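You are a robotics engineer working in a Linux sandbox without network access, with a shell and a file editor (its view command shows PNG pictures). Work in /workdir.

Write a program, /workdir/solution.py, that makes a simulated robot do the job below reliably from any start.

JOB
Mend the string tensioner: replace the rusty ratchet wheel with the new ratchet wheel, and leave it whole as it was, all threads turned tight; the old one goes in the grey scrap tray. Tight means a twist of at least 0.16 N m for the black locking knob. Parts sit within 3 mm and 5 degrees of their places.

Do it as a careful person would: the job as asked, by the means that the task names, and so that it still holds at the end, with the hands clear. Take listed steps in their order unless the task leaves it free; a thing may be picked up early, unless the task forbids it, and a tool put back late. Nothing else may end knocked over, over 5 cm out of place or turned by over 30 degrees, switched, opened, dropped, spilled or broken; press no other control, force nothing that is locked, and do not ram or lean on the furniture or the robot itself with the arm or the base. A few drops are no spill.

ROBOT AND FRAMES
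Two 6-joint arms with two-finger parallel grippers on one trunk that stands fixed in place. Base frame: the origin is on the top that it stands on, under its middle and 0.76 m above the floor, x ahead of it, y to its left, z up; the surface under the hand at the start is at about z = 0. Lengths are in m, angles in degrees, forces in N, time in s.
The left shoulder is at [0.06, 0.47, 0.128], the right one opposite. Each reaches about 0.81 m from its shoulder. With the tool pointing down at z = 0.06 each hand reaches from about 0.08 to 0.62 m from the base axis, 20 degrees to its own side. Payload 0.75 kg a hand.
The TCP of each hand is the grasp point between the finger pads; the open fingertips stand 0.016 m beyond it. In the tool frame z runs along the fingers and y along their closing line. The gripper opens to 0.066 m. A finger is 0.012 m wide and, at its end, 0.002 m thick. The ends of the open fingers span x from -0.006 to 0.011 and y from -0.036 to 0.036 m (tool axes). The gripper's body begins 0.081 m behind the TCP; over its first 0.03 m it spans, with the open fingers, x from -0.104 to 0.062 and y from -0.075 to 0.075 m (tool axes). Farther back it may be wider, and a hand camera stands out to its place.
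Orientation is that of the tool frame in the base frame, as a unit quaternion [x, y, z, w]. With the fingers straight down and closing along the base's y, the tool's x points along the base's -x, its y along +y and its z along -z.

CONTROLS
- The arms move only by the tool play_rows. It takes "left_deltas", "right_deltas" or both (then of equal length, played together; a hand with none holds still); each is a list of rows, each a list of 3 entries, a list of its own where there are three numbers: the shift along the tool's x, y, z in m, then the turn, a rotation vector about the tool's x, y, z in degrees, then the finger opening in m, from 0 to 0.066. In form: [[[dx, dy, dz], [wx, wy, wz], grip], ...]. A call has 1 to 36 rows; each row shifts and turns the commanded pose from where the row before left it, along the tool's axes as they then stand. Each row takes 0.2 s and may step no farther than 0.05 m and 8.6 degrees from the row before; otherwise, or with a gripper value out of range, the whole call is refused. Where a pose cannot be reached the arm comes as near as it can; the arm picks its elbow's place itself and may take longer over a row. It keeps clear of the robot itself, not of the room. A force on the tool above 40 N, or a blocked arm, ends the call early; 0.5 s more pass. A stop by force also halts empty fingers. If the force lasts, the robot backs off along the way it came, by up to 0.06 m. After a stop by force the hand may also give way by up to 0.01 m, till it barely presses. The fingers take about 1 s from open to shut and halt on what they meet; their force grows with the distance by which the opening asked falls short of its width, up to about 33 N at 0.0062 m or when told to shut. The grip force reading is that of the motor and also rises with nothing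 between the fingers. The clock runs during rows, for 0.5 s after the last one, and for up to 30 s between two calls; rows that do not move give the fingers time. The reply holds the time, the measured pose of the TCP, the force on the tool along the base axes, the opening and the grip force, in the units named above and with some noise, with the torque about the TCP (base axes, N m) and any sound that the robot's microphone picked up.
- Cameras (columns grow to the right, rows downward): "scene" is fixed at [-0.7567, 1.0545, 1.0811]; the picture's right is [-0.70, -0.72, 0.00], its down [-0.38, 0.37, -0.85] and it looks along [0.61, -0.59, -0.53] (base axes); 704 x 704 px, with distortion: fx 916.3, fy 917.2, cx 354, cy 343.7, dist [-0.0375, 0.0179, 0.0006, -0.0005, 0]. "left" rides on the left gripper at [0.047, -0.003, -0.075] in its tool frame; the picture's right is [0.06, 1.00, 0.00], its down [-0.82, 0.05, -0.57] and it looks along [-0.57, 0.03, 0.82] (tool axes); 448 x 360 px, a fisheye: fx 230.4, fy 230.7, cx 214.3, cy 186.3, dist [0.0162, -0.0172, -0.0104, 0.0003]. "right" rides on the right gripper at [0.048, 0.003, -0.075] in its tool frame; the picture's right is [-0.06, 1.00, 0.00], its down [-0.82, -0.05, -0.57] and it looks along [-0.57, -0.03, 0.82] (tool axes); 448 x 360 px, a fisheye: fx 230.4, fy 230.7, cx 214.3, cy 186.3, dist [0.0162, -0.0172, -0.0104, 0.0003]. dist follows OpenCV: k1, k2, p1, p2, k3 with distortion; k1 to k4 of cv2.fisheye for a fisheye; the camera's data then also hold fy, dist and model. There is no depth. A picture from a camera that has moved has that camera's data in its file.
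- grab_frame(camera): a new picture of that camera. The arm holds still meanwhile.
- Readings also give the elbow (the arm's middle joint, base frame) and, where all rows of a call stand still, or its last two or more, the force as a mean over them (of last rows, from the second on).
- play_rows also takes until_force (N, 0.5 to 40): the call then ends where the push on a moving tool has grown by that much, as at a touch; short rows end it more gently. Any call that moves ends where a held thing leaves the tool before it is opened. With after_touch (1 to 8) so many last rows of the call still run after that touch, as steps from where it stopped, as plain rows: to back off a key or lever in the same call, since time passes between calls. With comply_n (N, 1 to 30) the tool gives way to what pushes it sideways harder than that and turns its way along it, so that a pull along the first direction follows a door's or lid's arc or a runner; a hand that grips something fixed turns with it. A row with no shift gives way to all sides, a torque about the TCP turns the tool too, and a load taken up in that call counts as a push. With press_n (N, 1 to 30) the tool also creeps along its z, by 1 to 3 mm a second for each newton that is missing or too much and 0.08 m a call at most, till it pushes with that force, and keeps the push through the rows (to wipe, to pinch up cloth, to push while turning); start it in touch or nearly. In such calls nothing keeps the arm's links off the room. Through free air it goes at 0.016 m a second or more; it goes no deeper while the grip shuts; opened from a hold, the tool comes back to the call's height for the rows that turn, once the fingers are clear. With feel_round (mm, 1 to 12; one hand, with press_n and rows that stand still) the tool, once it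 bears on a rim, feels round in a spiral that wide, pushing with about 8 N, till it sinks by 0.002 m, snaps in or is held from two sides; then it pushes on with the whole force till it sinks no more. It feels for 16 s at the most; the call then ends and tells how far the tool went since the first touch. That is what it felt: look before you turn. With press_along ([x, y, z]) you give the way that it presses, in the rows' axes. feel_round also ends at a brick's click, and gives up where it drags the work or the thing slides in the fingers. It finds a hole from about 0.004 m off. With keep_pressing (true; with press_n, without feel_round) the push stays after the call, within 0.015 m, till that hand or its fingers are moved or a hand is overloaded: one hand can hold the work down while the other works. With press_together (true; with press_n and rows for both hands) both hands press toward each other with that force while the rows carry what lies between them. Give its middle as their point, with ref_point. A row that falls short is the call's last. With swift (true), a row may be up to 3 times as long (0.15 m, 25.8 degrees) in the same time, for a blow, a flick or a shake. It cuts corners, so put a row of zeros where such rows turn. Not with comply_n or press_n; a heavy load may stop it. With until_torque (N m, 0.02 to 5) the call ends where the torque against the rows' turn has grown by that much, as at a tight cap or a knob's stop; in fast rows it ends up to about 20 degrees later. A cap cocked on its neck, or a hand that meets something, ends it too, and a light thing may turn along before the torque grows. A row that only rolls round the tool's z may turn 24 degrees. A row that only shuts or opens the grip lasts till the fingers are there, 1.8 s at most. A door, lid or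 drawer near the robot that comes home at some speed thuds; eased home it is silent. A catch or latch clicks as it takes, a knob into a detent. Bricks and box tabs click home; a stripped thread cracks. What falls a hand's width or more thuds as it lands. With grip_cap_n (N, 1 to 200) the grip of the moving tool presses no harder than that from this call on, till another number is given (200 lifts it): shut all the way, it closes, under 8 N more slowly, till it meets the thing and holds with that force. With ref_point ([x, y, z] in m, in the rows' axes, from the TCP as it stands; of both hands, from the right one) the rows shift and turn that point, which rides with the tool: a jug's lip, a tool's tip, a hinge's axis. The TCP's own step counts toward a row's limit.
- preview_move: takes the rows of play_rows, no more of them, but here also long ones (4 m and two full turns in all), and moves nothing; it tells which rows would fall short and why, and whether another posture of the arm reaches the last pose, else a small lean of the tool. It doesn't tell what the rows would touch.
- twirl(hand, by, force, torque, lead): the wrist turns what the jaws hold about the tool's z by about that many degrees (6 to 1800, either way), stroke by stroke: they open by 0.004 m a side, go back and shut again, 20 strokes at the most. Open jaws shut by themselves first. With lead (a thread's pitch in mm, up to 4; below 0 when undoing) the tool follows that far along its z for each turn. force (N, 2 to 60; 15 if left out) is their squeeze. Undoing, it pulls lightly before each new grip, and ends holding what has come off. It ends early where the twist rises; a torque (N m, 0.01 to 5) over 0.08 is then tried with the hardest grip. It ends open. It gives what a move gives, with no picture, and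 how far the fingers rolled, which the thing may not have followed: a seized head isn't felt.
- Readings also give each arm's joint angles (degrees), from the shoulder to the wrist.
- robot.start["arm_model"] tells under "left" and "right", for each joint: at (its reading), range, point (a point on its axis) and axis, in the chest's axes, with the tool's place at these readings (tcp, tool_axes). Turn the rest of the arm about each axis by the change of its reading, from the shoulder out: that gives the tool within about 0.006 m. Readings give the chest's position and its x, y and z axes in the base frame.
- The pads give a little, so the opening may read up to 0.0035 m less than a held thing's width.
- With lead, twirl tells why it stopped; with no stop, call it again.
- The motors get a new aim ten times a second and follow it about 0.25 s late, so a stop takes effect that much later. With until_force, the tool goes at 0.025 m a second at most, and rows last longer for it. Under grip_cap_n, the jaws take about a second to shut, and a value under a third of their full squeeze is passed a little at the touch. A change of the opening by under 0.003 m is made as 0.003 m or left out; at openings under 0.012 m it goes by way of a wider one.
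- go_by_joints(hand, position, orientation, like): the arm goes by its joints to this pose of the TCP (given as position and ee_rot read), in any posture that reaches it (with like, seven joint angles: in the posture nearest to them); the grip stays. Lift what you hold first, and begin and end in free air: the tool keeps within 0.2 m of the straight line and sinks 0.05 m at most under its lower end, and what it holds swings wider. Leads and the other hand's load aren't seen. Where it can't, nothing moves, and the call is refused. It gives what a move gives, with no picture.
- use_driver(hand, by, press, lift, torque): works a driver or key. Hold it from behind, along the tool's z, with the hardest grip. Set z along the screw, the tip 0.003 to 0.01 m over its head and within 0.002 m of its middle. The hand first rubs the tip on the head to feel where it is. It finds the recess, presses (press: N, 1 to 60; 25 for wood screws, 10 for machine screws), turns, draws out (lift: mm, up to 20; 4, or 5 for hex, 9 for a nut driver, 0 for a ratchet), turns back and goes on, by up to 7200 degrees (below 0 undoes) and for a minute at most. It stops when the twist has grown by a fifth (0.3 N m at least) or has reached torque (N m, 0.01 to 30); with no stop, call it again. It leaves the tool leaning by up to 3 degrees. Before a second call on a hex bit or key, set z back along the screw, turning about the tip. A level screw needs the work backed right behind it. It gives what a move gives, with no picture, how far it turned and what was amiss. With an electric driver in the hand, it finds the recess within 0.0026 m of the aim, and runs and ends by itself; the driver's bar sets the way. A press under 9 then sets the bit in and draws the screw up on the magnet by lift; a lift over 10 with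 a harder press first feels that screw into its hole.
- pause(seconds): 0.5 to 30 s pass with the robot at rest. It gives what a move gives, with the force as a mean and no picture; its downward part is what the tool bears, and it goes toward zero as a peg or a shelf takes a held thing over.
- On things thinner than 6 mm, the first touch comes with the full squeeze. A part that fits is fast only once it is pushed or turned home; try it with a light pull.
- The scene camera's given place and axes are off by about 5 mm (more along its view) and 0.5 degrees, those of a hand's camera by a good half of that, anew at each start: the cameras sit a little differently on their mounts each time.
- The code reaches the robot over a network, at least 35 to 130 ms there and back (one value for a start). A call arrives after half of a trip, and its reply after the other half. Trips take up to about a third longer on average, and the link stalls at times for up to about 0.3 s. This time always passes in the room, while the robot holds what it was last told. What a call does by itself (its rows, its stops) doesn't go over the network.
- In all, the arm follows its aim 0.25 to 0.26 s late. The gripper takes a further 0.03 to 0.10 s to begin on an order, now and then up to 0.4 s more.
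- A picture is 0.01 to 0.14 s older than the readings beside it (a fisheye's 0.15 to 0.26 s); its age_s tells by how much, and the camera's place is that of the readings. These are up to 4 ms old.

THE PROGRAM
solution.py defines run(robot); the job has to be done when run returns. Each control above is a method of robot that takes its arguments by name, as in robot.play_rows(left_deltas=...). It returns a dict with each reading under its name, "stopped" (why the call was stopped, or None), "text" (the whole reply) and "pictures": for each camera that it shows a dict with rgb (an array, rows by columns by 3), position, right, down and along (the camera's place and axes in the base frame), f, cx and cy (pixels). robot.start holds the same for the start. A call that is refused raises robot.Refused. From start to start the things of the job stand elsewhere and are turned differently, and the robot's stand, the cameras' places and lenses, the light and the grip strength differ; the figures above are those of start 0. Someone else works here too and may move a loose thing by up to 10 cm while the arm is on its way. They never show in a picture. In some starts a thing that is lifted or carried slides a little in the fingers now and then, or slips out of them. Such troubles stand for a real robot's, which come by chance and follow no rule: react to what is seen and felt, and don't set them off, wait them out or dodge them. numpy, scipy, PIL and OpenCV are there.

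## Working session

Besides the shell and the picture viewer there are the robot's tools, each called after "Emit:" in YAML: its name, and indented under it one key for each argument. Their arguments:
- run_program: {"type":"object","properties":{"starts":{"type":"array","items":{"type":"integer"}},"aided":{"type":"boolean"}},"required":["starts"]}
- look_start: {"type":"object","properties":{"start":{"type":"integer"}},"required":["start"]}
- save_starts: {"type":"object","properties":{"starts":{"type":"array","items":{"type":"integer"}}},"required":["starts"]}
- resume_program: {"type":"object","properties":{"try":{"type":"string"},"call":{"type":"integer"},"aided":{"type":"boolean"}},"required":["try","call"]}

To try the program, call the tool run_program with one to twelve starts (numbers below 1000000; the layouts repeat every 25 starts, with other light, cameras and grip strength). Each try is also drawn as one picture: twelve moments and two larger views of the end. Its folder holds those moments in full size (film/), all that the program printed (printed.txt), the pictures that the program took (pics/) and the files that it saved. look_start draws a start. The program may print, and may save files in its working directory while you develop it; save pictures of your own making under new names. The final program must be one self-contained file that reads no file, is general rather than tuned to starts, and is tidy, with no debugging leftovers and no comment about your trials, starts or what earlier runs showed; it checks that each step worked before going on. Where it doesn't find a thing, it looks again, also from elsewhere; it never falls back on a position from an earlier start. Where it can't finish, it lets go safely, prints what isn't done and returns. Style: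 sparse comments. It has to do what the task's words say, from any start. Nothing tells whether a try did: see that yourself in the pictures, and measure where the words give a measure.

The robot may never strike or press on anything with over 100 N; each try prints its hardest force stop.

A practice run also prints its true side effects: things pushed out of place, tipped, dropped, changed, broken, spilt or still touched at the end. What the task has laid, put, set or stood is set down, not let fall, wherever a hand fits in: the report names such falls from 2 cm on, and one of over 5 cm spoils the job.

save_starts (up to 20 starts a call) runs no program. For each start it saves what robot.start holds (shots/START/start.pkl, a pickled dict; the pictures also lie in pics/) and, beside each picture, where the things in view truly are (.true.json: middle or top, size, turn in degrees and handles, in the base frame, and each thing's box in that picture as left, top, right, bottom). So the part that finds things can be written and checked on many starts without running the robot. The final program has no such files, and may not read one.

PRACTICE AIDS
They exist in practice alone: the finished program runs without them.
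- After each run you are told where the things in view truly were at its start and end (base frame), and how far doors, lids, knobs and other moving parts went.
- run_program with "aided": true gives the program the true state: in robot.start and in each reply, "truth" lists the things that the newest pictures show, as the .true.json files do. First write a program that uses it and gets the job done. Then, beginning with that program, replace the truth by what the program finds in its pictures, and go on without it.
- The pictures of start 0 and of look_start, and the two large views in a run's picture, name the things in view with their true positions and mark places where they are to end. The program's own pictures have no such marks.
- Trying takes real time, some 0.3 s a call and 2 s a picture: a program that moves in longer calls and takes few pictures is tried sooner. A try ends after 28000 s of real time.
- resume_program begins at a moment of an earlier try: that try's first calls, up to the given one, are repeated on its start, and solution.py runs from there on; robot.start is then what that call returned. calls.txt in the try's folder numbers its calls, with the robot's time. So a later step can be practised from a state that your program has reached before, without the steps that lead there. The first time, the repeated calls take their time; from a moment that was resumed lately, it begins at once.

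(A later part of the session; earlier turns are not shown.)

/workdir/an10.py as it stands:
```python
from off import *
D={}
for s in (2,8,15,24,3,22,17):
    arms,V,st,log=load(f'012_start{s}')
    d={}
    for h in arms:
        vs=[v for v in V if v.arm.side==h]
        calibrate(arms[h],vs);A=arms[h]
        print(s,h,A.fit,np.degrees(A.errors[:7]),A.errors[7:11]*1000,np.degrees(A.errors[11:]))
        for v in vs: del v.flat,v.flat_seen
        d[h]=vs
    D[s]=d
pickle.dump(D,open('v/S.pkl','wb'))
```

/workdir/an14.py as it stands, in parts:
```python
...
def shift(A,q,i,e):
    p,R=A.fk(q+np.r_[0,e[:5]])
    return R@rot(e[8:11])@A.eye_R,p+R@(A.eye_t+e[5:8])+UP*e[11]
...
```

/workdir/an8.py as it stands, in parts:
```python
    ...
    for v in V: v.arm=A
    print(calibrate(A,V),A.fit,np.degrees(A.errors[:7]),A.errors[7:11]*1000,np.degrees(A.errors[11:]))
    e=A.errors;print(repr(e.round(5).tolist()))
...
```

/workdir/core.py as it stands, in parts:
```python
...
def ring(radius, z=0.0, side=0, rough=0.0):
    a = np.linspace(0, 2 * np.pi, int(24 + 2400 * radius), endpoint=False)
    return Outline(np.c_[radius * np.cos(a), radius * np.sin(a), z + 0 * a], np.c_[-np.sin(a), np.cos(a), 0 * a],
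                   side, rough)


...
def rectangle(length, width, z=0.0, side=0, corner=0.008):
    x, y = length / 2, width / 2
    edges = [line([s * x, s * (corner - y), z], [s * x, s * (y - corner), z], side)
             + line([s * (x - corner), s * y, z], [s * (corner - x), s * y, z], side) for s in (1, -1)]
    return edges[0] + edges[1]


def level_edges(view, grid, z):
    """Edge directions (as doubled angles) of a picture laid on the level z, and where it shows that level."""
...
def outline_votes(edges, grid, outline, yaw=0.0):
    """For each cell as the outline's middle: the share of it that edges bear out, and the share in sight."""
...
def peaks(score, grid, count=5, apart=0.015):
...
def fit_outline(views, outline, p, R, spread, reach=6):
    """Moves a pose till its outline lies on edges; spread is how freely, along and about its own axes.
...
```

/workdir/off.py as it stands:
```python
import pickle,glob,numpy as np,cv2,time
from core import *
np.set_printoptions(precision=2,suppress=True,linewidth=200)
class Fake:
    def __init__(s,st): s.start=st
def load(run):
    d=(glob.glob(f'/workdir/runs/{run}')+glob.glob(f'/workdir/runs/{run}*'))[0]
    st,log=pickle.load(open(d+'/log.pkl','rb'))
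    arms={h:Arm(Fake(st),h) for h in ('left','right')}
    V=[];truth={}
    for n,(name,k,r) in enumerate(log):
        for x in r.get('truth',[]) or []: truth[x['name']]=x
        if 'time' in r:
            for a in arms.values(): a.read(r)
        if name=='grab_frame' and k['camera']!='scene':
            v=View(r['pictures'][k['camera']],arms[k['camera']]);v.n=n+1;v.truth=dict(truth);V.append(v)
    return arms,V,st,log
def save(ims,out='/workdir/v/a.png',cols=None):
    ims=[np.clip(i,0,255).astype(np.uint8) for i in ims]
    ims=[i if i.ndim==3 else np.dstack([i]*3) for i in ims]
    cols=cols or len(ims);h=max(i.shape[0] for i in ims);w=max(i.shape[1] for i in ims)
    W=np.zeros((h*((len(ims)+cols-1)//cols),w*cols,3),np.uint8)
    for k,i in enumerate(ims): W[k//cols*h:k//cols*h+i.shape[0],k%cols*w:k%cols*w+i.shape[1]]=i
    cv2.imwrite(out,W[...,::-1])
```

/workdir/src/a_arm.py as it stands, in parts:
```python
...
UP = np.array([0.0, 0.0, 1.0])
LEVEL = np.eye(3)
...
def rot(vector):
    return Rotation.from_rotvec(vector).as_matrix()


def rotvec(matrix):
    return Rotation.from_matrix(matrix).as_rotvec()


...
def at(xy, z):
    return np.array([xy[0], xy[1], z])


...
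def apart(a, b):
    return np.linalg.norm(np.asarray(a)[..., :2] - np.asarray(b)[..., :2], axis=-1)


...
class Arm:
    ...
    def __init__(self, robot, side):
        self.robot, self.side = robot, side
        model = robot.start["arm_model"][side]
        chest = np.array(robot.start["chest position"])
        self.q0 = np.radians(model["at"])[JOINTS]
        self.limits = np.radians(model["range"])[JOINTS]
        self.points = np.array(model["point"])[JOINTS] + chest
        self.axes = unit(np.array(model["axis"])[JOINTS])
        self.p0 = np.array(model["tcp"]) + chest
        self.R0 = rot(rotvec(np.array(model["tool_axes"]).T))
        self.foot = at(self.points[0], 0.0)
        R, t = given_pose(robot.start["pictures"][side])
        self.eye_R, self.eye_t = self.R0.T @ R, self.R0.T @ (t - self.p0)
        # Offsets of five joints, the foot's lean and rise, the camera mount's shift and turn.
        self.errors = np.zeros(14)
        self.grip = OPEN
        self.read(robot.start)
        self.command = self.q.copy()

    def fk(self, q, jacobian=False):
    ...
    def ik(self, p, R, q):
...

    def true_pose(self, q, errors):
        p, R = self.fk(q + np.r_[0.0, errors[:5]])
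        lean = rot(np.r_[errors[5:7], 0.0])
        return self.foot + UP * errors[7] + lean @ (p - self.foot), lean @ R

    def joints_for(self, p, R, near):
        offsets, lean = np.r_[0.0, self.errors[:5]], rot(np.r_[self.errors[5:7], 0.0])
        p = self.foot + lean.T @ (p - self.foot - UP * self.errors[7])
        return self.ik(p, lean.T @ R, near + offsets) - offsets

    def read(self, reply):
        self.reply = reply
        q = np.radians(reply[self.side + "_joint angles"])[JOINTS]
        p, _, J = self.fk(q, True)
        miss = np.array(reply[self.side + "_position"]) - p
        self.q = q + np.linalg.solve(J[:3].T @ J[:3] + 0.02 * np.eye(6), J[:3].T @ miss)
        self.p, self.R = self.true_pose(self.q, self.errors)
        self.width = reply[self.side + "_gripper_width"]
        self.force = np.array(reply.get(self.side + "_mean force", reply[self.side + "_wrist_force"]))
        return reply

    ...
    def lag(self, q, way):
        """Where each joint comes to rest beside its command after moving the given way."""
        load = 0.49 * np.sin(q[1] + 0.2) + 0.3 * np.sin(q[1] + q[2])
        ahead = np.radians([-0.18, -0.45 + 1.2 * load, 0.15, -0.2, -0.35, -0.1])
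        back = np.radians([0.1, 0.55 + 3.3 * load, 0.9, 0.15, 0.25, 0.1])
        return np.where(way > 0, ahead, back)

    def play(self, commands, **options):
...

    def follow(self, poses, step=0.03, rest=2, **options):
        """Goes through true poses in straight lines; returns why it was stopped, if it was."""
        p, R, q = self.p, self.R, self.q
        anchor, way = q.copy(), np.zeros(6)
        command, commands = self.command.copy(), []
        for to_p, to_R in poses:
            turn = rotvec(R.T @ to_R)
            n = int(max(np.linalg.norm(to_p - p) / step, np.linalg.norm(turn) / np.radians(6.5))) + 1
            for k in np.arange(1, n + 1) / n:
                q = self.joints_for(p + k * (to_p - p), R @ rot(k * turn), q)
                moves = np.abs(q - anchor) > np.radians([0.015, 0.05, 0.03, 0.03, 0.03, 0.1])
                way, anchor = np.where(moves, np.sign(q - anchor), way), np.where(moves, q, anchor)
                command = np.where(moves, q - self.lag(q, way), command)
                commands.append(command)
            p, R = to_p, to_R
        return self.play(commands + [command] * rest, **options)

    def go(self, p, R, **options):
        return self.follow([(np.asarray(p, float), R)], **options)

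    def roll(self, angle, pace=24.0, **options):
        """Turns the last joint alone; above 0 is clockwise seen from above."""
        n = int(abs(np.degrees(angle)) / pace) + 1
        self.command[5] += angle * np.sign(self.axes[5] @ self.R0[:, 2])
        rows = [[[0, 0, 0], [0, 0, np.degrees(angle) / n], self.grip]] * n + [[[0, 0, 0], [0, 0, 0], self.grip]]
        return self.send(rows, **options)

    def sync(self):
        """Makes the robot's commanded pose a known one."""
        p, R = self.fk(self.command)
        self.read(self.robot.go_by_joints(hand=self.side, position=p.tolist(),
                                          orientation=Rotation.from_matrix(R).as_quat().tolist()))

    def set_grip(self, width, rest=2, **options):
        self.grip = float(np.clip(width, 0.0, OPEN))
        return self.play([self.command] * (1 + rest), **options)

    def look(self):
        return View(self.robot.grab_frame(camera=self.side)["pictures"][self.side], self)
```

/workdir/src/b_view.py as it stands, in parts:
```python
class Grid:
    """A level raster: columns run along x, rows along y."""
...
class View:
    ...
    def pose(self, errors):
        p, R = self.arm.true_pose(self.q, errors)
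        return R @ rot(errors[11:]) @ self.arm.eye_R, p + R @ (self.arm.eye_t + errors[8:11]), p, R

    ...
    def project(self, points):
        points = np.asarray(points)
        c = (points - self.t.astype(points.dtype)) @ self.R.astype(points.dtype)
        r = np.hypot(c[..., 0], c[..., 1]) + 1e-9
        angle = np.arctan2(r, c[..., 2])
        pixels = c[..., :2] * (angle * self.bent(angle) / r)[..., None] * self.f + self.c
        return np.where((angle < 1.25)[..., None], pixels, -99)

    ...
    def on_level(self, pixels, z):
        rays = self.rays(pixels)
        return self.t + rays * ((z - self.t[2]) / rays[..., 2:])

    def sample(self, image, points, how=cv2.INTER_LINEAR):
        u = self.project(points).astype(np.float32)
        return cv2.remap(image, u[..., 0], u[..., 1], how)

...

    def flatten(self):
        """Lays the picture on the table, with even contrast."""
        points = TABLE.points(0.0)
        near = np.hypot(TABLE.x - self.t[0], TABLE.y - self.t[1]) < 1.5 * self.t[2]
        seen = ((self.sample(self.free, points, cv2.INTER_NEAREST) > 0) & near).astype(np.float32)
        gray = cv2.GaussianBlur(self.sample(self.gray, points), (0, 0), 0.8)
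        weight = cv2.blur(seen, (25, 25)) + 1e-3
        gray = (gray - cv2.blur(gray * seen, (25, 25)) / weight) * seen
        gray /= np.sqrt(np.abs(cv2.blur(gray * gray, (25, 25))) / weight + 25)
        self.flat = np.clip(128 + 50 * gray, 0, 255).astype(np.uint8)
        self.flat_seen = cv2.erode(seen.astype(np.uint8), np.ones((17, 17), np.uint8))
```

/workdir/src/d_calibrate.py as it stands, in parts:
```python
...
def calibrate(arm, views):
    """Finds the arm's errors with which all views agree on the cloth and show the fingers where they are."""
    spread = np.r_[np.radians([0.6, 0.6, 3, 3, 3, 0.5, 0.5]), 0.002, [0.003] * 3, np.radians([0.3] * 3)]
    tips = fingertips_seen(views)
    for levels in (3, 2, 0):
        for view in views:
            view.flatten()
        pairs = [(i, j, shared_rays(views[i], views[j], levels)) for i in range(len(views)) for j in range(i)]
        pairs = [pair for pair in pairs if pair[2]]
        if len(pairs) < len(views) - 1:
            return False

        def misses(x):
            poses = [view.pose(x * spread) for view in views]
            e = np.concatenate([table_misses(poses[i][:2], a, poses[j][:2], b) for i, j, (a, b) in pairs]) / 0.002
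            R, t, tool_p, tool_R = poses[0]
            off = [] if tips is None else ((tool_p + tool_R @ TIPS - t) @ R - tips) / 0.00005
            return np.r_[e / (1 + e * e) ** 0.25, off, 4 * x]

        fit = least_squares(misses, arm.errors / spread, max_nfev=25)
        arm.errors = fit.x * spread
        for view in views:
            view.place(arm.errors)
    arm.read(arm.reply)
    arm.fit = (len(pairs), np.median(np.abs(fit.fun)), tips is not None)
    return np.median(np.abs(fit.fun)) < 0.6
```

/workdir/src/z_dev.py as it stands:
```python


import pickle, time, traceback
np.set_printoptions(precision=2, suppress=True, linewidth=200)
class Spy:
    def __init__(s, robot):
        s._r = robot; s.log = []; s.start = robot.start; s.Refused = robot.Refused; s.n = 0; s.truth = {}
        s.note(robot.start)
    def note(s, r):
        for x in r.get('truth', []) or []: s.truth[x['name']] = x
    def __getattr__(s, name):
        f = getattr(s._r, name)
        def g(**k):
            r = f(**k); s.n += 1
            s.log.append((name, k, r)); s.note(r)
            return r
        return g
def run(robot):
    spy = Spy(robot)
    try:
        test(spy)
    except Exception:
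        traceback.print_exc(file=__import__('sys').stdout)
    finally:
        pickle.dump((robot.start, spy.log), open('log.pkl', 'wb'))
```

```bash
cd /workdir && python3 - <<'E'
s=open('src/a_arm.py').read()
s=s.replace('''        # Offsets of five joints, the foot's lean and rise, the camera mount's shift and turn.
        self.errors = np.zeros(14)
''','''        # Offsets of five joints, the foot's turn and shift, the camera mount's turn and shift.
        self.errors = np.zeros(17)
        self.trim = np.zeros((2, 6))
''')
a=s.index('    def true_pose');b=s.index('    def read(')
s=s[:a]+'''    def true_pose(self, q, errors):
        p, R = self.fk(q + np.r_[0.0, errors[:5]])
        lean = rot(errors[5:8])
        return self.foot + errors[8:11] + lean @ (p - self.foot), lean @ R

    def joints_for(self, p, R, near):
        offsets, lean = np.r_[0.0, self.errors[:5]], rot(self.errors[5:8])
        return self.ik(self.foot + lean.T @ (p - self.foot - self.errors[8:11]), lean.T @ R, near + offsets) - offsets

    def shift_frame(self, seen, true, turn):
        """Moves the arm's idea of the room, so that what it saw at one place lies at another."""
        turn = rot(UP * turn)
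        self.errors[5:8] = rotvec(turn @ rot(self.errors[5:8]))
        self.errors[8:11] = at(true, 0.0) + turn @ (self.foot + self.errors[8:11] - at(seen, 0.0)) - self.foot
        self.read(self.reply)

'''+s[b:]
s=s.replace('''        return np.where(way > 0, ahead, back)
''','''        return np.where(way > 0, ahead + self.trim[0], back + self.trim[1])
''')
a=s.index('    def follow(');b=s.index('    def roll(')
s=s[:a]+'''    def follow(self, poses, step=0.03, rest=2, **options):
        """Goes through true poses in straight lines; returns why it was stopped, if it was."""
        p, R, path = self.p, self.R, [self.q]
        for to_p, to_R in poses:
            turn = rotvec(R.T @ to_R)
            n = int(max(np.linalg.norm(to_p - p) / step, np.linalg.norm(turn) / np.radians(6.5))) + 1
            for k in np.arange(1, n + 1) / n:
                path.append(self.joints_for(p + k * (to_p - p), R @ rot(k * turn), path[-1]))
            p, R = to_p, to_R
        return self.trace(path[1:], rest, **options)

    def trace(self, path, rest=2, **options):
        """Leads each joint's command by its friction; a joint that need hardly move is left at rest."""
        anchor, way = self.q.copy(), np.zeros(6)
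        command, commands = self.command.copy(), []
        for q in path:
            ahead = (q - anchor) * way > 0
            moves = ahead | (np.abs(q - anchor) > np.radians([0.12, 0.1, 0.12, 0.25, 0.15, 0.3]))
            way, anchor = np.where(moves, np.sign(q - anchor), way), np.where(moves, q, anchor)
            command = np.where(moves, q - self.lag(q, way), command)
            commands.append(command)
        return self.play(commands + [command] * rest, **options)

    def go(self, p, R, **options):
        return self.follow([(np.asarray(p, float), R)], **options)

    def aim(self, p, R, within=0.0006):
        """Comes down to a pose with a run-up of every joint, anew till friction is allowed for."""
        goal = self.joints_for(p, R, self.q)
        run = self.joints_for(p + UP * 0.01, R, goal) - goal
        run = np.where(run >= 0, 1, -1) * np.maximum(np.abs(run), np.radians(0.8))
        run[[0, 3, 5]] = np.radians([0.8, 1.0, 1.0])
        for _ in range(4):
            self.trace([goal + k * run for k in (1.0, 1.0, 0.75, 0.5, 0.25, 0.0)], rest=3)
            if apart(self.p, p) < within:
                return
            self.trim[(run > 0).astype(int), range(6)] += np.clip(0.8 * (self.q - goal), -0.005, 0.005)

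'''+s[b:]
open('src/a_arm.py','w').write(s)
s=open('src/b_view.py').read()
s=s.replace("R @ rot(errors[11:]) @ self.arm.eye_R, p + R @ (self.arm.eye_t + errors[8:11])","R @ rot(errors[11:14]) @ self.arm.eye_R, p + R @ (self.arm.eye_t + errors[14:])")
s=s.replace('''    def flatten(self):''','''    def without(self, points):
        """The same view, with what lies behind these points left out."""
        view, pixels = copy.copy(self), self.project(points)
        view.free = cv2.fillConvexPoly(self.free.copy(), cv2.convexHull(pixels.astype(np.int32)), 0)
        return view

    def flatten(self):''')
open('src/b_view.py','w').write(s)
s=open('src/d_calibrate.py').read()
s=s.replace("np.r_[np.radians([0.6, 0.6, 3, 3, 3, 0.5, 0.5]), 0.002, [0.003] * 3, np.radians([0.3] * 3)]","np.r_[np.radians([0.6, 0.6, 3, 3, 3, 0.5, 0.5, 1e-3]), 1e-6, 1e-6, 0.002, np.radians([0.3] * 3), [0.003] * 3]")
s=s.replace("    arm.fit = (len(pairs), np.median(np.abs(fit.fun)), tips is not None)\n","    arm.fit = (len(pairs), np.median(np.abs(fit.fun)), tips is not None)  #DEV\n")
s=s.replace("fit.fun)) < 0.6","fit.fun)) < 0.8")
open('src/d_calibrate.py','w').write(s)
s=open('an10.py').read().replace("A.errors[7:11]*1000,np.degrees(A.errors[11:])","A.errors[[10,14,15,16]]*1000,np.degrees(A.errors[11:14])");open('an10.py','w').write(s)
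s=open('an8.py').read().replace(".errors[7:11]*1000",".errors[[10,14,15,16]]*1000").replace(".errors[11:])",".errors[11:14])");open('an8.py','w').write(s)
E
cat > src/e_things.py <<'E'


CHROMA = np.array([[1, -1, 0], [1, 1, -2]], np.float32).T / np.sqrt([2, 6], dtype=np.float32)
GREY = (-0.02, -0.1)
SPINDLE_TIP = 0.121


class Part:
    """A round part. Its pose (p, R) is that of the middle of its top face."""

    def __init__(self, name, seat, height, radius, depth, face, colour, rims):
        self.name, self.seat, self.height, self.radius = name, seat, height, radius
        self.depth, self.face, self.colour, self.rims = depth, face, np.array(colour, np.float32), rims
        self.outline = rims + ring(0.0052) if face[0] else rims
        self.p, self.R = None, LEVEL

    def hull(self, p, R, margin=0.0):
        rim = ring(self.radius + margin).points[::4]
        return p + np.vstack([rim, rim - UP * self.height]) @ R.T

    def likeness(self, rgb):
        """How well colours match the part's, however bright; glare may wash them out."""
        chroma = np.log(rgb + 12) @ CHROMA
        share = np.clip(chroma @ self.colour / (self.colour @ self.colour), 0.6, 1.3)
        return np.exp(-0.5 * ((chroma - share[..., None] * self.colour) ** 2).sum(-1) / 0.12 ** 2)

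    def face_match(self, view, p, R):
        points = np.stack([p + ring(0.01).points * r / 0.01 @ R.T for r in np.linspace(*self.face, 4)])
        seen = view.sample(view.free, points, cv2.INTER_NEAREST) > 0
        return float(self.likeness(view.sample(view.rgb, points)[seen]).mean()) if seen.mean() > 0.4 else 0.0

    def fit(self, views, p, R, spread, reach=8, outline=None):
        """The nearby pose that the views bear out best, and how well, from 0 to 1."""
        p, R, borne, seen = fit_outline(views, outline or self.outline, p, R, spread, reach)
        colour = max(self.face_match(view, p, R) for view in views)
        return p, R, borne * min(1.0, colour / 0.5, seen / 0.5)

    def candidates(self, view, count=5):
        """Places that look like the part's face."""
        z = self.height + 0.006
        grid = Grid(view.t[:2] - 1.3 * (view.t[2] - z), view.t[:2] + 1.3 * (view.t[2] - z), 0.0015)
        points = grid.points(z)
        seen = (view.sample(view.free, points, cv2.INTER_NEAREST) > 0).astype(np.float32)
        rgb = cv2.GaussianBlur(view.sample(view.rgb, points), (0, 0), 0.7)
        light = np.log(rgb.mean(2) + 12)
        slope = np.hypot(*np.gradient(light))
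        even = (self.likeness(rgb) / (1 + (slope / 0.08) ** 2)).astype(np.float32)
        distance = np.hypot(*np.mgrid[-25:26, -25:26]) * grid.cell

        def mean(image, inner, outer):
            kernel = ((distance >= inner) & (distance <= outer)).astype(np.float32)
            return cv2.filter2D(image * seen, -1, kernel / kernel.sum(), borderType=cv2.BORDER_CONSTANT)

        score = mean(even, *self.face) - 0.5 * mean(even, self.radius + 0.003, self.radius + 0.009)
        if self.face[0]:
            score *= 0.6 + np.clip(mean(light, 0.007, 0.011) - mean(light, 0.0, 0.005), 0.0, 0.8)
        score *= mean(seen, 0.0, 0.012) > 0.95
        return [at(xy, z) for xy, value in peaks(score, grid, count) if value > 0.1]

    def seek(self, view):
        """The best pose that one view offers for the part lying somewhere, and its score."""
        best = (None, LEVEL, 0.0)
        for p in self.candidates(view):
            for z in (self.height, self.height + 0.01, self.height + 0.02):
                found = self.fit([view], view.on_level(view.project(p), z), LEVEL, [0.004] * 3 + [0.15, 0.15, 0])
                if found[2] > best[2] and found[0][2] > self.height - 0.012:
                    best = found
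        return best


def make_parts():
    teeth = ring(0.0134) + ring(0.0246, -0.0043, rough=0.001)
    wheel = dict(seat=0.03, height=0.015, radius=0.026, depth=0.0125, face=(0.007, 0.021), rims=teeth)
    return (
        Part("rusty ratchet wheel", colour=(0.23, 0.2), **wheel),
        Part("new ratchet wheel", colour=GREY, **wheel),
        Part("brass drum half", 0.045, 0.014, 0.024, 0.0125, (0.007, 0.017), (0.19, 0.78),
             ring(0.0193) + ring(0.0239, -0.0048) + ring(0.0236, -0.014, 1)),
        Part("blue drum half", 0.059, 0.014, 0.024, 0.0115, (0.007, 0.021), (-0.4, -0.8),
             ring(0.0237, 0.0, -1) + ring(0.0238, -0.01, 1)),
        Part("white nylon collar", 0.073, 0.016, 0.013, 0.0125, (0.0068, 0.0112), GREY,
             ring(0.0128, 0.0, -1) + ring(0.0129, -0.016, 1)),
        Part("red hand wheel", 0.089, 0.018, 0.0255, 0.014, (0.007, 0.022), (0.67, 0.32),
             ring(0.0254, 0.0, -1) + ring(0.0256, -0.0126, 1)),
        Part("black locking knob", 0.108, 0.025, 0.0167, 0.015, (0.0, 0.014), GREY,
             ring(0.0165, 0.0, -1) + ring(0.0161, -0.0176, 1)))


class Box:
    """A rectangular thing standing on the table, known by its upper edge."""

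    def __init__(self, name, length, width, height, side, corner):
        self.name, self.size, self.height = name, np.array([length, width]), height
        self.outline = rectangle(length, width, 0.0, side, corner)
        self.edge = rectangle(length, width, 0.0, 0, 0.0)
        self.p, self.R = None, LEVEL

    @property
    def yaw(self):
        return np.arctan2(self.R[1, 0], self.R[0, 0])

    def fit(self, views, p, R, reach=6):
        p, R, borne, seen = fit_outline(views, self.outline, p, R, [0.003, 0.003, 0, 0, 0, 0.04], reach)
        return p, R, borne * min(1.0, seen * len(views) / 0.4)

    def distance(self, xy):
        local = (np.asarray(xy)[..., :2] - self.p[:2]) @ self.R[:2, :2]
        return np.linalg.norm(np.maximum(np.abs(local) - self.size / 2, 0.0), axis=-1)

    def seek(self, views, around, span):
        """The best pose within span of a place, and its score."""
        grid = Grid(around[:2] - span - self.size[0], around[:2] + span + self.size[0], 0.002)
        edges = [sum(maps) for maps in zip(*(level_edges(view, grid, self.height) for view in views))]
        near = np.hypot(grid.x - around[0], grid.y - around[1]) < span
        guesses = []
        for yaw in np.radians(np.arange(0, 180, 3)):
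            votes, seen = outline_votes(edges, grid, self.edge, yaw)
            guesses += [(score, tuple(xy), yaw) for xy, score in peaks(near * votes / (seen + 0.5), grid, 2, 0.03)]
        return max((self.fit(views, at(xy, self.height), rot(UP * yaw)) for _, xy, yaw in sorted(guesses)[-8:]),
                   key=lambda found: found[2])
E
./mk.sh t7 && python3 an10.py >/dev/null && python3 an8.py > /dev/null; cat > an20.py <<'E'
from off import *
S=pickle.load(open('v/S.pkl','rb'))
rusty,new,brass,blue,collar,red,knob=make_parts()
base=Box('base',.1885,.123,.019,-1,.008);tray=Box('tray',.118,.098,.031,0,.012);board=Box('board',.09,.09,.008,-1,.004)
def sh(f): return '%s yaw %.1f q %.2f'%(f[0]*1000,np.degrees(np.arctan2(f[1][1,0],f[1][0,0]))%180,f[2])
for s,d in S.items():
    V=d['right'];T=V[-1].truth;t=time.time()
    f=base.seek(V[:7],np.array([.22,-.05]),.25);print(s,'base',sh(f),T['tensioner base']['centre'],T['tensioner base']['yaw']%180,'%.1fs'%(time.time()-t))
    k=knob.fit(V[-2:],at(f[0],.133),LEVEL,[.003,.003,.001,0,0,0]);g=base.fit(V[-2:],f[0],f[1]);print('   knob',sh(k),'base close',sh(g), 'none %.2f'%base.seek(V[:7],np.array([.2,-.35]),.1)[2])
    f=tray.seek(V[:7],np.array([.25,-.33]),.22);print('   tray',sh(f),T['grey scrap tray']['centre'],T['grey scrap tray']['yaw']%180,'none %.2f'%tray.seek(V[:7],np.array([.3,.1]),.1)[2])
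    V=d['left'];t=time.time();F=[new.seek(v) for v in V];w=np.array(T['new ratchet wheel']['centre'])
    print('   new',[(round(f[2],2),None if f[0] is None else int(apart(f[0],w)*1000)) for f in F],'%.1fs'%(time.time()-t))
    f=board.seek(V,w,.08);print('   board',sh(f),T['spare part board']['centre'])
    print('   absent',{p.name[:5]:round(max(p.seek(v)[2] for v in V[:4]),2) for p in (rusty,brass,blue,collar,red,knob)})
E
python3 an20.py
```

```text
2 base [209.06 -25.76  19.  ] yaw 121.8 q 0.56 [0.2, -0.021, 0.061] 123.0 1.6s
   knob [208.85 -25.56 132.68] yaw 0.0 q 0.56 base close [208.99 -25.83  19.  ] yaw 121.9 q 0.66 none 0.42
   tray [ 238.42 -276.84   31.  ] yaw 122.8 q 0.84 [0.235, -0.272, 0.016] 124.0 none 0.27
   new [(0.58, 4), (0.5, 7), (0.2, 281), (0.6, 10), (0.56, 9), (0.53, 7), (0.59, 7), (0.53, 8)] 1.2s
   board [133.29 221.78   8.  ] yaw 66.1 q 0.65 [0.141, 0.226, 0.01]
   absent {'rusty': 0.45, 'brass': 0.4, 'blue ': 0.39, 'white': 0.63, 'red h': 0.4, 'black': 0.44}
8 base [200.15 -86.08  19.  ] yaw 141.1 q 0.60 [0.198, -0.083, 0.061] 142.0 1.5s
   knob [199.75 -85.5  133.03] yaw 0.0 q 0.70 base close [200.12 -86.01  19.  ] yaw 141.1 q 0.67 none 0.44
   tray [ 194.74 -324.55   31.  ] yaw 72.7 q 0.90 [0.196, -0.324, 0.016] 73.0 none 0.27
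   new [(0.6, 5), (0.54, 5), (0.19, 343), (0.62, 1), (0.56, 2), (0.63, 3), (0.57, 4), (0.62, 3)] 1.1s
   board [169.11 185.77   8.  ] yaw 174.1 q 0.77 [0.169, 0.184, 0.01]
   absent {'rusty': 0.52, 'brass': 0.35, 'blue ': 0.0, 'white': 0.61, 'red h': 0.35, 'black': 0.54}
15 base [192.65  38.75  19.  ] yaw 78.0 q 0.54 [0.183, 0.042, 0.061] 79.0 1.6s
   knob [191.75  39.13 133.05] yaw 0.0 q 0.70 base close [192.23  39.02  19.  ] yaw 78.1 q 0.65 none 0.51
   tray [ 160.85 -297.58   31.  ] yaw 70.4 q 0.91 [0.157, -0.296, 0.016] 71.0 none 0.34
   new [(0.64, 8), (0.61, 8), (0.2, 427), (0.18, 397), (0.61, 11), (0.63, 10), (0.6, 11), (0.61, 10)] 1.2s
   board [114.05 227.03   8.  ] yaw 163.9 q 0.73 [0.105, 0.224, 0.01]
   absent {'rusty': 0.41, 'brass': 0.37, 'blue ': 0.4, 'white': 0.76, 'red h': 0.41, 'black': 0.55}
24 base [ 169.7  -110.02   19.  ] yaw 97.4 q 0.55 [0.169, -0.111, 0.061] 97.0 1.6s
   knob [ 169.15 -109.15  132.1 ] yaw 0.0 q 0.68 base close [ 169.21 -109.66   19.  ] yaw 97.6 q 0.68 none 0.39
   tray [ 287.95 -322.76   31.  ] yaw 99.9 q 0.89 [0.289, -0.325, 0.016] 100.0 none 0.29
   new [(0.61, 10), (0.61, 10), (0.65, 11), (0.65, 11), (0.57, 10), (0.59, 10), (0.58, 10), (0.62, 10)] 1.1s
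   board [232.68 228.19   8.  ] yaw 9.2 q 0.77 [0.223, 0.224, 0.01]
   absent {'rusty': 0.41, 'brass': 0.42, 'blue ': 0.0, 'white': 0.78, 'red h': 0.38, 'black': 0.28}
3 base [164.61  23.97  19.  ] yaw 74.2 q 0.48 [0.178, 0.022, 0.061] 74.0 1.6s
   knob [163.96  24.59 132.95] yaw 0.0 q 0.67 base close [163.92  24.45  19.  ] yaw 74.1 q 0.63 none 0.43
   tray [ 253.23 -343.34   31.  ] yaw 70.4 q 0.86 [0.264, -0.348, 0.016] 70.0 none 0.28
   new [(0.59, 8), (0.53, 8), (0.21, 141), (0.56, 8), (0.57, 8), (0.58, 9), (0.59, 9), (0.56, 10)] 1.2s
   board [182.39 208.03   8.  ] yaw 176.1 q 0.68 [0.191, 0.208, 0.01]
   absent {'rusty': 0.39, 'brass': 0.41, 'blue ': 0.18, 'white': 0.6, 'red h': 0.36, 'black': 0.63}
22 base [148.27 -67.68  19.  ] yaw 101.5 q 0.53 [0.148, -0.068, 0.061] 101.0 1.7s
   knob [148.11 -66.8  132.33] yaw 0.0 q 0.59 base close [148.38 -67.28  19.  ] yaw 101.5 q 0.58 none 0.41
   tray [ 214.27 -282.48   31.  ] yaw 109.7 q 0.86 [0.215, -0.284, 0.016] 109.0 none 0.28
   new [(0.6, 1), (0.59, 0), (0.65, 5), (0.24, 427), (0.62, 3), (0.6, 1), (0.59, 2), (0.61, 0)] 1.1s
   board [157.93 276.56   8.  ] yaw 18.9 q 0.61 [0.157, 0.276, 0.01]
   absent {'rusty': 0.44, 'brass': 0.36, 'blue ': 0.0, 'white': 0.73, 'red h': 0.39, 'black': 0.47}
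17 base [ 312.37 -120.47   19.  ] yaw 49.7 q 0.60 [0.306, -0.106, 0.061] 52.0 1.6s
   knob [ 311.31 -120.15  133.11] yaw 0.0 q 0.62 base close [ 312.06 -120.52   19.  ] yaw 49.8 q 0.61 none 0.38
   tray [ 329.27 -373.04   31.  ] yaw 78.8 q 0.89 [0.334, -0.359, 0.016] 81.0 none 0.36
   new [(0.27, 341), (0.23, 346), (0.51, 4), (0.53, 4), (0.71, 5), (0.51, 4), (0.56, 4), (0.53, 3)] 1.2s
   board [266.69 201.78   8.  ] yaw 27.2 q 0.67 [0.265, 0.198, 0.01]
   absent {'rusty': 0.41, 'brass': 0.43, 'blue ': 0.0, 'white': 0.44, 'red h': 0.34, 'black': 0.38}
```

```bash
cd /workdir && ls && ls src && cat mk.sh && cat src/a_arm.py
```

```text
an1.py
an10.py
an11.py
an12.py
an13.py
an14.py
an15.py
an16.py
an17.py
an18.py
an19.py
an2.py
an20.py
an3.py
an4.py
an5.py
an6.py
an7.py
an8.py
an9.py
core.py
kin.py
mk.sh
off.py
pics
runs
sheet.py
shots
solution.py
src
start0
v
vis0.py
a_arm.py
b_view.py
c_edges.py
d_calibrate.py
e_things.py
t1.py
t2.py
t3.py
t4.py
t5.py
t6.py
t7.py
z_dev.py
#!/bin/bash
cd /workdir; cat src/[a-h]_*.py src/$1.py src/z_dev.py > solution.py; cat src/[a-h]_*.py > core.py; python3 -c "import solution"
"""Mend the string tensioner: swap the rusty ratchet wheel for the new one."""
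import copy

import cv2
import numpy as np
from scipy.optimize import least_squares
from scipy.spatial.transform import Rotation

UP = np.array([0.0, 0.0, 1.0])
LEVEL = np.eye(3)
OPEN = 0.066
TIPS = np.array([0.003, 0.0, 0.016])  # between the fingertips, in tool axes
JOINTS = [0, 1, 3, 4, 5, 6]


class Trouble(Exception):
    pass


def rot(vector):
    return Rotation.from_rotvec(vector).as_matrix()


def rotvec(matrix):
    return Rotation.from_matrix(matrix).as_rotvec()


def unit(v):
    return v / np.linalg.norm(v, axis=-1, keepdims=True)


def wrap(angle, period=2 * np.pi):
    return (angle + period / 2) % period - period / 2


def at(xy, z):
    return np.array([xy[0], xy[1], z])


def toward(yaw):
    return np.array([np.cos(yaw), np.sin(yaw)])


def apart(a, b):
    return np.linalg.norm(np.asarray(a)[..., :2] - np.asarray(b)[..., :2], axis=-1)


def pointing_down(yaw):
    """The tool pointing down, its camera looking toward yaw and its fingers closing across it."""
    return rot(UP * yaw) @ np.diag([-1.0, 1.0, -1.0])


def turn_onto(a, b):
    axis = np.cross(a, b)
    return rot(axis * np.arctan2(np.linalg.norm(axis), a @ b) / (np.linalg.norm(axis) + 1e-12))


def given_pose(picture):
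    axes = np.array([picture["right"], picture["down"], picture["along"]]).T
    return rot(rotvec(axes)), np.array(picture["position"], float)


class Arm:
    """One arm, driven in true poses: its joint offsets and joint friction are taken into account."""

    def __init__(self, robot, side):
        self.robot, self.side = robot, side
        model = robot.start["arm_model"][side]
        chest = np.array(robot.start["chest position"])
        self.q0 = np.radians(model["at"])[JOINTS]
        self.limits = np.radians(model["range"])[JOINTS]
        self.points = np.array(model["point"])[JOINTS] + chest
        self.axes = unit(np.array(model["axis"])[JOINTS])
        self.p0 = np.array(model["tcp"]) + chest
        self.R0 = rot(rotvec(np.array(model["tool_axes"]).T))
        self.foot = at(self.points[0], 0.0)
        R, t = given_pose(robot.start["pictures"][side])
        self.eye_R, self.eye_t = self.R0.T @ R, self.R0.T @ (t - self.p0)
        # Offsets of five joints, the foot's turn and shift, the camera mount's turn and shift.
        self.errors = np.zeros(17)
        self.trim = np.zeros((2, 6))
        self.grip = OPEN
        self.read(robot.start)
        self.command = self.q.copy()

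    def fk(self, q, jacobian=False):
        R, t, axes, points = np.eye(3), np.zeros(3), [], []
        for axis, point, r in zip(self.axes, self.points, rot(self.axes * (q - self.q0)[:, None])):
            axes.append(R @ axis)
            points.append(R @ point + t)
            t = t + R @ (point - r @ point)
            R = R @ r
        p = R @ self.p0 + t
        if not jacobian:
            return p, R @ self.R0
        axes = np.array(axes)
        return p, R @ self.R0, np.vstack([np.cross(axes, p - np.array(points)).T, axes.T])

    def ik(self, p, R, q):
        q = q.copy()
        for _ in range(60):
            now_p, now_R, J = self.fk(q, True)
            miss = np.r_[p - now_p, rotvec(R @ now_R.T)]
            if np.abs(miss).max() < 1e-6:
                return q
            step = np.linalg.solve(J.T @ J + 1e-6 * np.eye(6), J.T @ miss)
            q += step * min(1.0, 0.25 / np.abs(step).max())
        raise Trouble(f"the {self.side} arm cannot reach {np.round(p, 3)}")

    def true_pose(self, q, errors):
        p, R = self.fk(q + np.r_[0.0, errors[:5]])
        lean = rot(errors[5:8])
        return self.foot + errors[8:11] + lean @ (p - self.foot), lean @ R

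    def joints_for(self, p, R, near):
        offsets, lean = np.r_[0.0, self.errors[:5]], rot(self.errors[5:8])
        return self.ik(self.foot + lean.T @ (p - self.foot - self.errors[8:11]), lean.T @ R, near + offsets) - offsets

    def shift_frame(self, seen, true, turn):
        """Moves the arm's idea of the room, so that what it saw at one place lies at another."""
        turn = rot(UP * turn)
        self.errors[5:8] = rotvec(turn @ rot(self.errors[5:8]))
        self.errors[8:11] = at(true, 0.0) + turn @ (self.foot + self.errors[8:11] - at(seen, 0.0)) - self.foot
        self.read(self.reply)

    def read(self, reply):
        self.reply = reply
        q = np.radians(reply[self.side + "_joint angles"])[JOINTS]
        p, _, J = self.fk(q, True)
        miss = np.array(reply[self.side + "_position"]) - p
        self.q = q + np.linalg.solve(J[:3].T @ J[:3] + 0.02 * np.eye(6), J[:3].T @ miss)
        self.p, self.R = self.true_pose(self.q, self.errors)
        self.width = reply[self.side + "_gripper_width"]
        self.force = np.array(reply.get(self.side + "_mean force", reply[self.side + "_wrist_force"]))
        return reply

    def heading(self, xy):
        return np.arctan2(xy[1] - self.foot[1], xy[0] - self.foot[0])

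    def upright(self, xy, turn=0.0):
        return pointing_down(self.heading(xy) + turn)

    def lag(self, q, way):
        """Where each joint comes to rest beside its command after moving the given way."""
        load = 0.49 * np.sin(q[1] + 0.2) + 0.3 * np.sin(q[1] + q[2])
        ahead = np.radians([-0.18, -0.45 + 1.2 * load, 0.15, -0.2, -0.35, -0.1])
        back = np.radians([0.1, 0.55 + 3.3 * load, 0.9, 0.15, 0.25, 0.1])
        return np.where(way > 0, ahead + self.trim[0], back + self.trim[1])

    def play(self, commands, **options):
        rows = []
        p, R = self.fk(self.command)
        for command in commands:
            to_p, to_R = self.fk(command)
            shift, turn = R.T @ (to_p - p), np.degrees(rotvec(R.T @ to_R))
            n = int(max(np.linalg.norm(shift) / 0.049, np.linalg.norm(turn) / 8.5)) + 1
            part = rot(np.radians(turn) / n)
            for _ in range(n):
                rows.append([(shift / n).tolist(), (turn / n).tolist(), self.grip])
                shift = part.T @ shift
            p, R = to_p, to_R
        self.command = commands[-1].copy()
        return self.send(rows, **options)

    def send(self, rows, **options):
        for i in range(0, len(rows), 36):
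            reply = self.read(self.robot.play_rows(**{self.side + "_deltas": rows[i:i + 36]}, **options))
            if reply["stopped"]:
                self.command = self.q.copy()
                return reply["stopped"]
        return None

    def follow(self, poses, step=0.03, rest=2, **options):
        """Goes through true poses in straight lines; returns why it was stopped, if it was."""
        p, R, path = self.p, self.R, [self.q]
        for to_p, to_R in poses:
            turn = rotvec(R.T @ to_R)
            n = int(max(np.linalg.norm(to_p - p) / step, np.linalg.norm(turn) / np.radians(6.5))) + 1
            for k in np.arange(1, n + 1) / n:
                path.append(self.joints_for(p + k * (to_p - p), R @ rot(k * turn), path[-1]))
            p, R = to_p, to_R
        return self.trace(path[1:], rest, **options)

    def trace(self, path, rest=2, **options):
        """Leads each joint's command by its friction; a joint that need hardly move is left at rest."""
        anchor, way = self.q.copy(), np.zeros(6)
        command, commands = self.command.copy(), []
        for q in path:
            ahead = (q - anchor) * way > 0
            moves = ahead | (np.abs(q - anchor) > np.radians([0.12, 0.1, 0.12, 0.25, 0.15, 0.3]))
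            way, anchor = np.where(moves, np.sign(q - anchor), way), np.where(moves, q, anchor)
            command = np.where(moves, q - self.lag(q, way), command)
            commands.append(command)
        return self.play(commands + [command] * rest, **options)

    def go(self, p, R, **options):
        return self.follow([(np.asarray(p, float), R)], **options)

    def aim(self, p, R, within=0.0006):
        """Comes down to a pose with a run-up of every joint, anew till friction is allowed for."""
        goal = self.joints_for(p, R, self.q)
        run = self.joints_for(p + UP * 0.01, R, goal) - goal
        run = np.where(run >= 0, 1, -1) * np.maximum(np.abs(run), np.radians(0.8))
        run[[0, 3, 5]] = np.radians([0.8, 1.0, 1.0])
        for _ in range(4):
            self.trace([goal + k * run for k in (1.0, 1.0, 0.75, 0.5, 0.25, 0.0)], rest=3)
            if apart(self.p, p) < within:
                return
            self.trim[(run > 0).astype(int), range(6)] += np.clip(0.8 * (self.q - goal), -0.005, 0.005)

    def roll(self, angle, pace=24.0, **options):
        """Turns the last joint alone; above 0 is clockwise seen from above."""
        n = int(abs(np.degrees(angle)) / pace) + 1
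        self.command[5] += angle * np.sign(self.axes[5] @ self.R0[:, 2])
        rows = [[[0, 0, 0], [0, 0, np.degrees(angle) / n], self.grip]] * n + [[[0, 0, 0], [0, 0, 0], self.grip]]
        return self.send(rows, **options)

    def sync(self):
        """Makes the robot's commanded pose a known one."""
        p, R = self.fk(self.command)
        self.read(self.robot.go_by_joints(hand=self.side, position=p.tolist(),
                                          orientation=Rotation.from_matrix(R).as_quat().tolist()))

    def set_grip(self, width, rest=2, **options):
        self.grip = float(np.clip(width, 0.0, OPEN))
        return self.play([self.command] * (1 + rest), **options)

    def look(self):
        return View(self.robot.grab_frame(camera=self.side)["pictures"][self.side], self)
```

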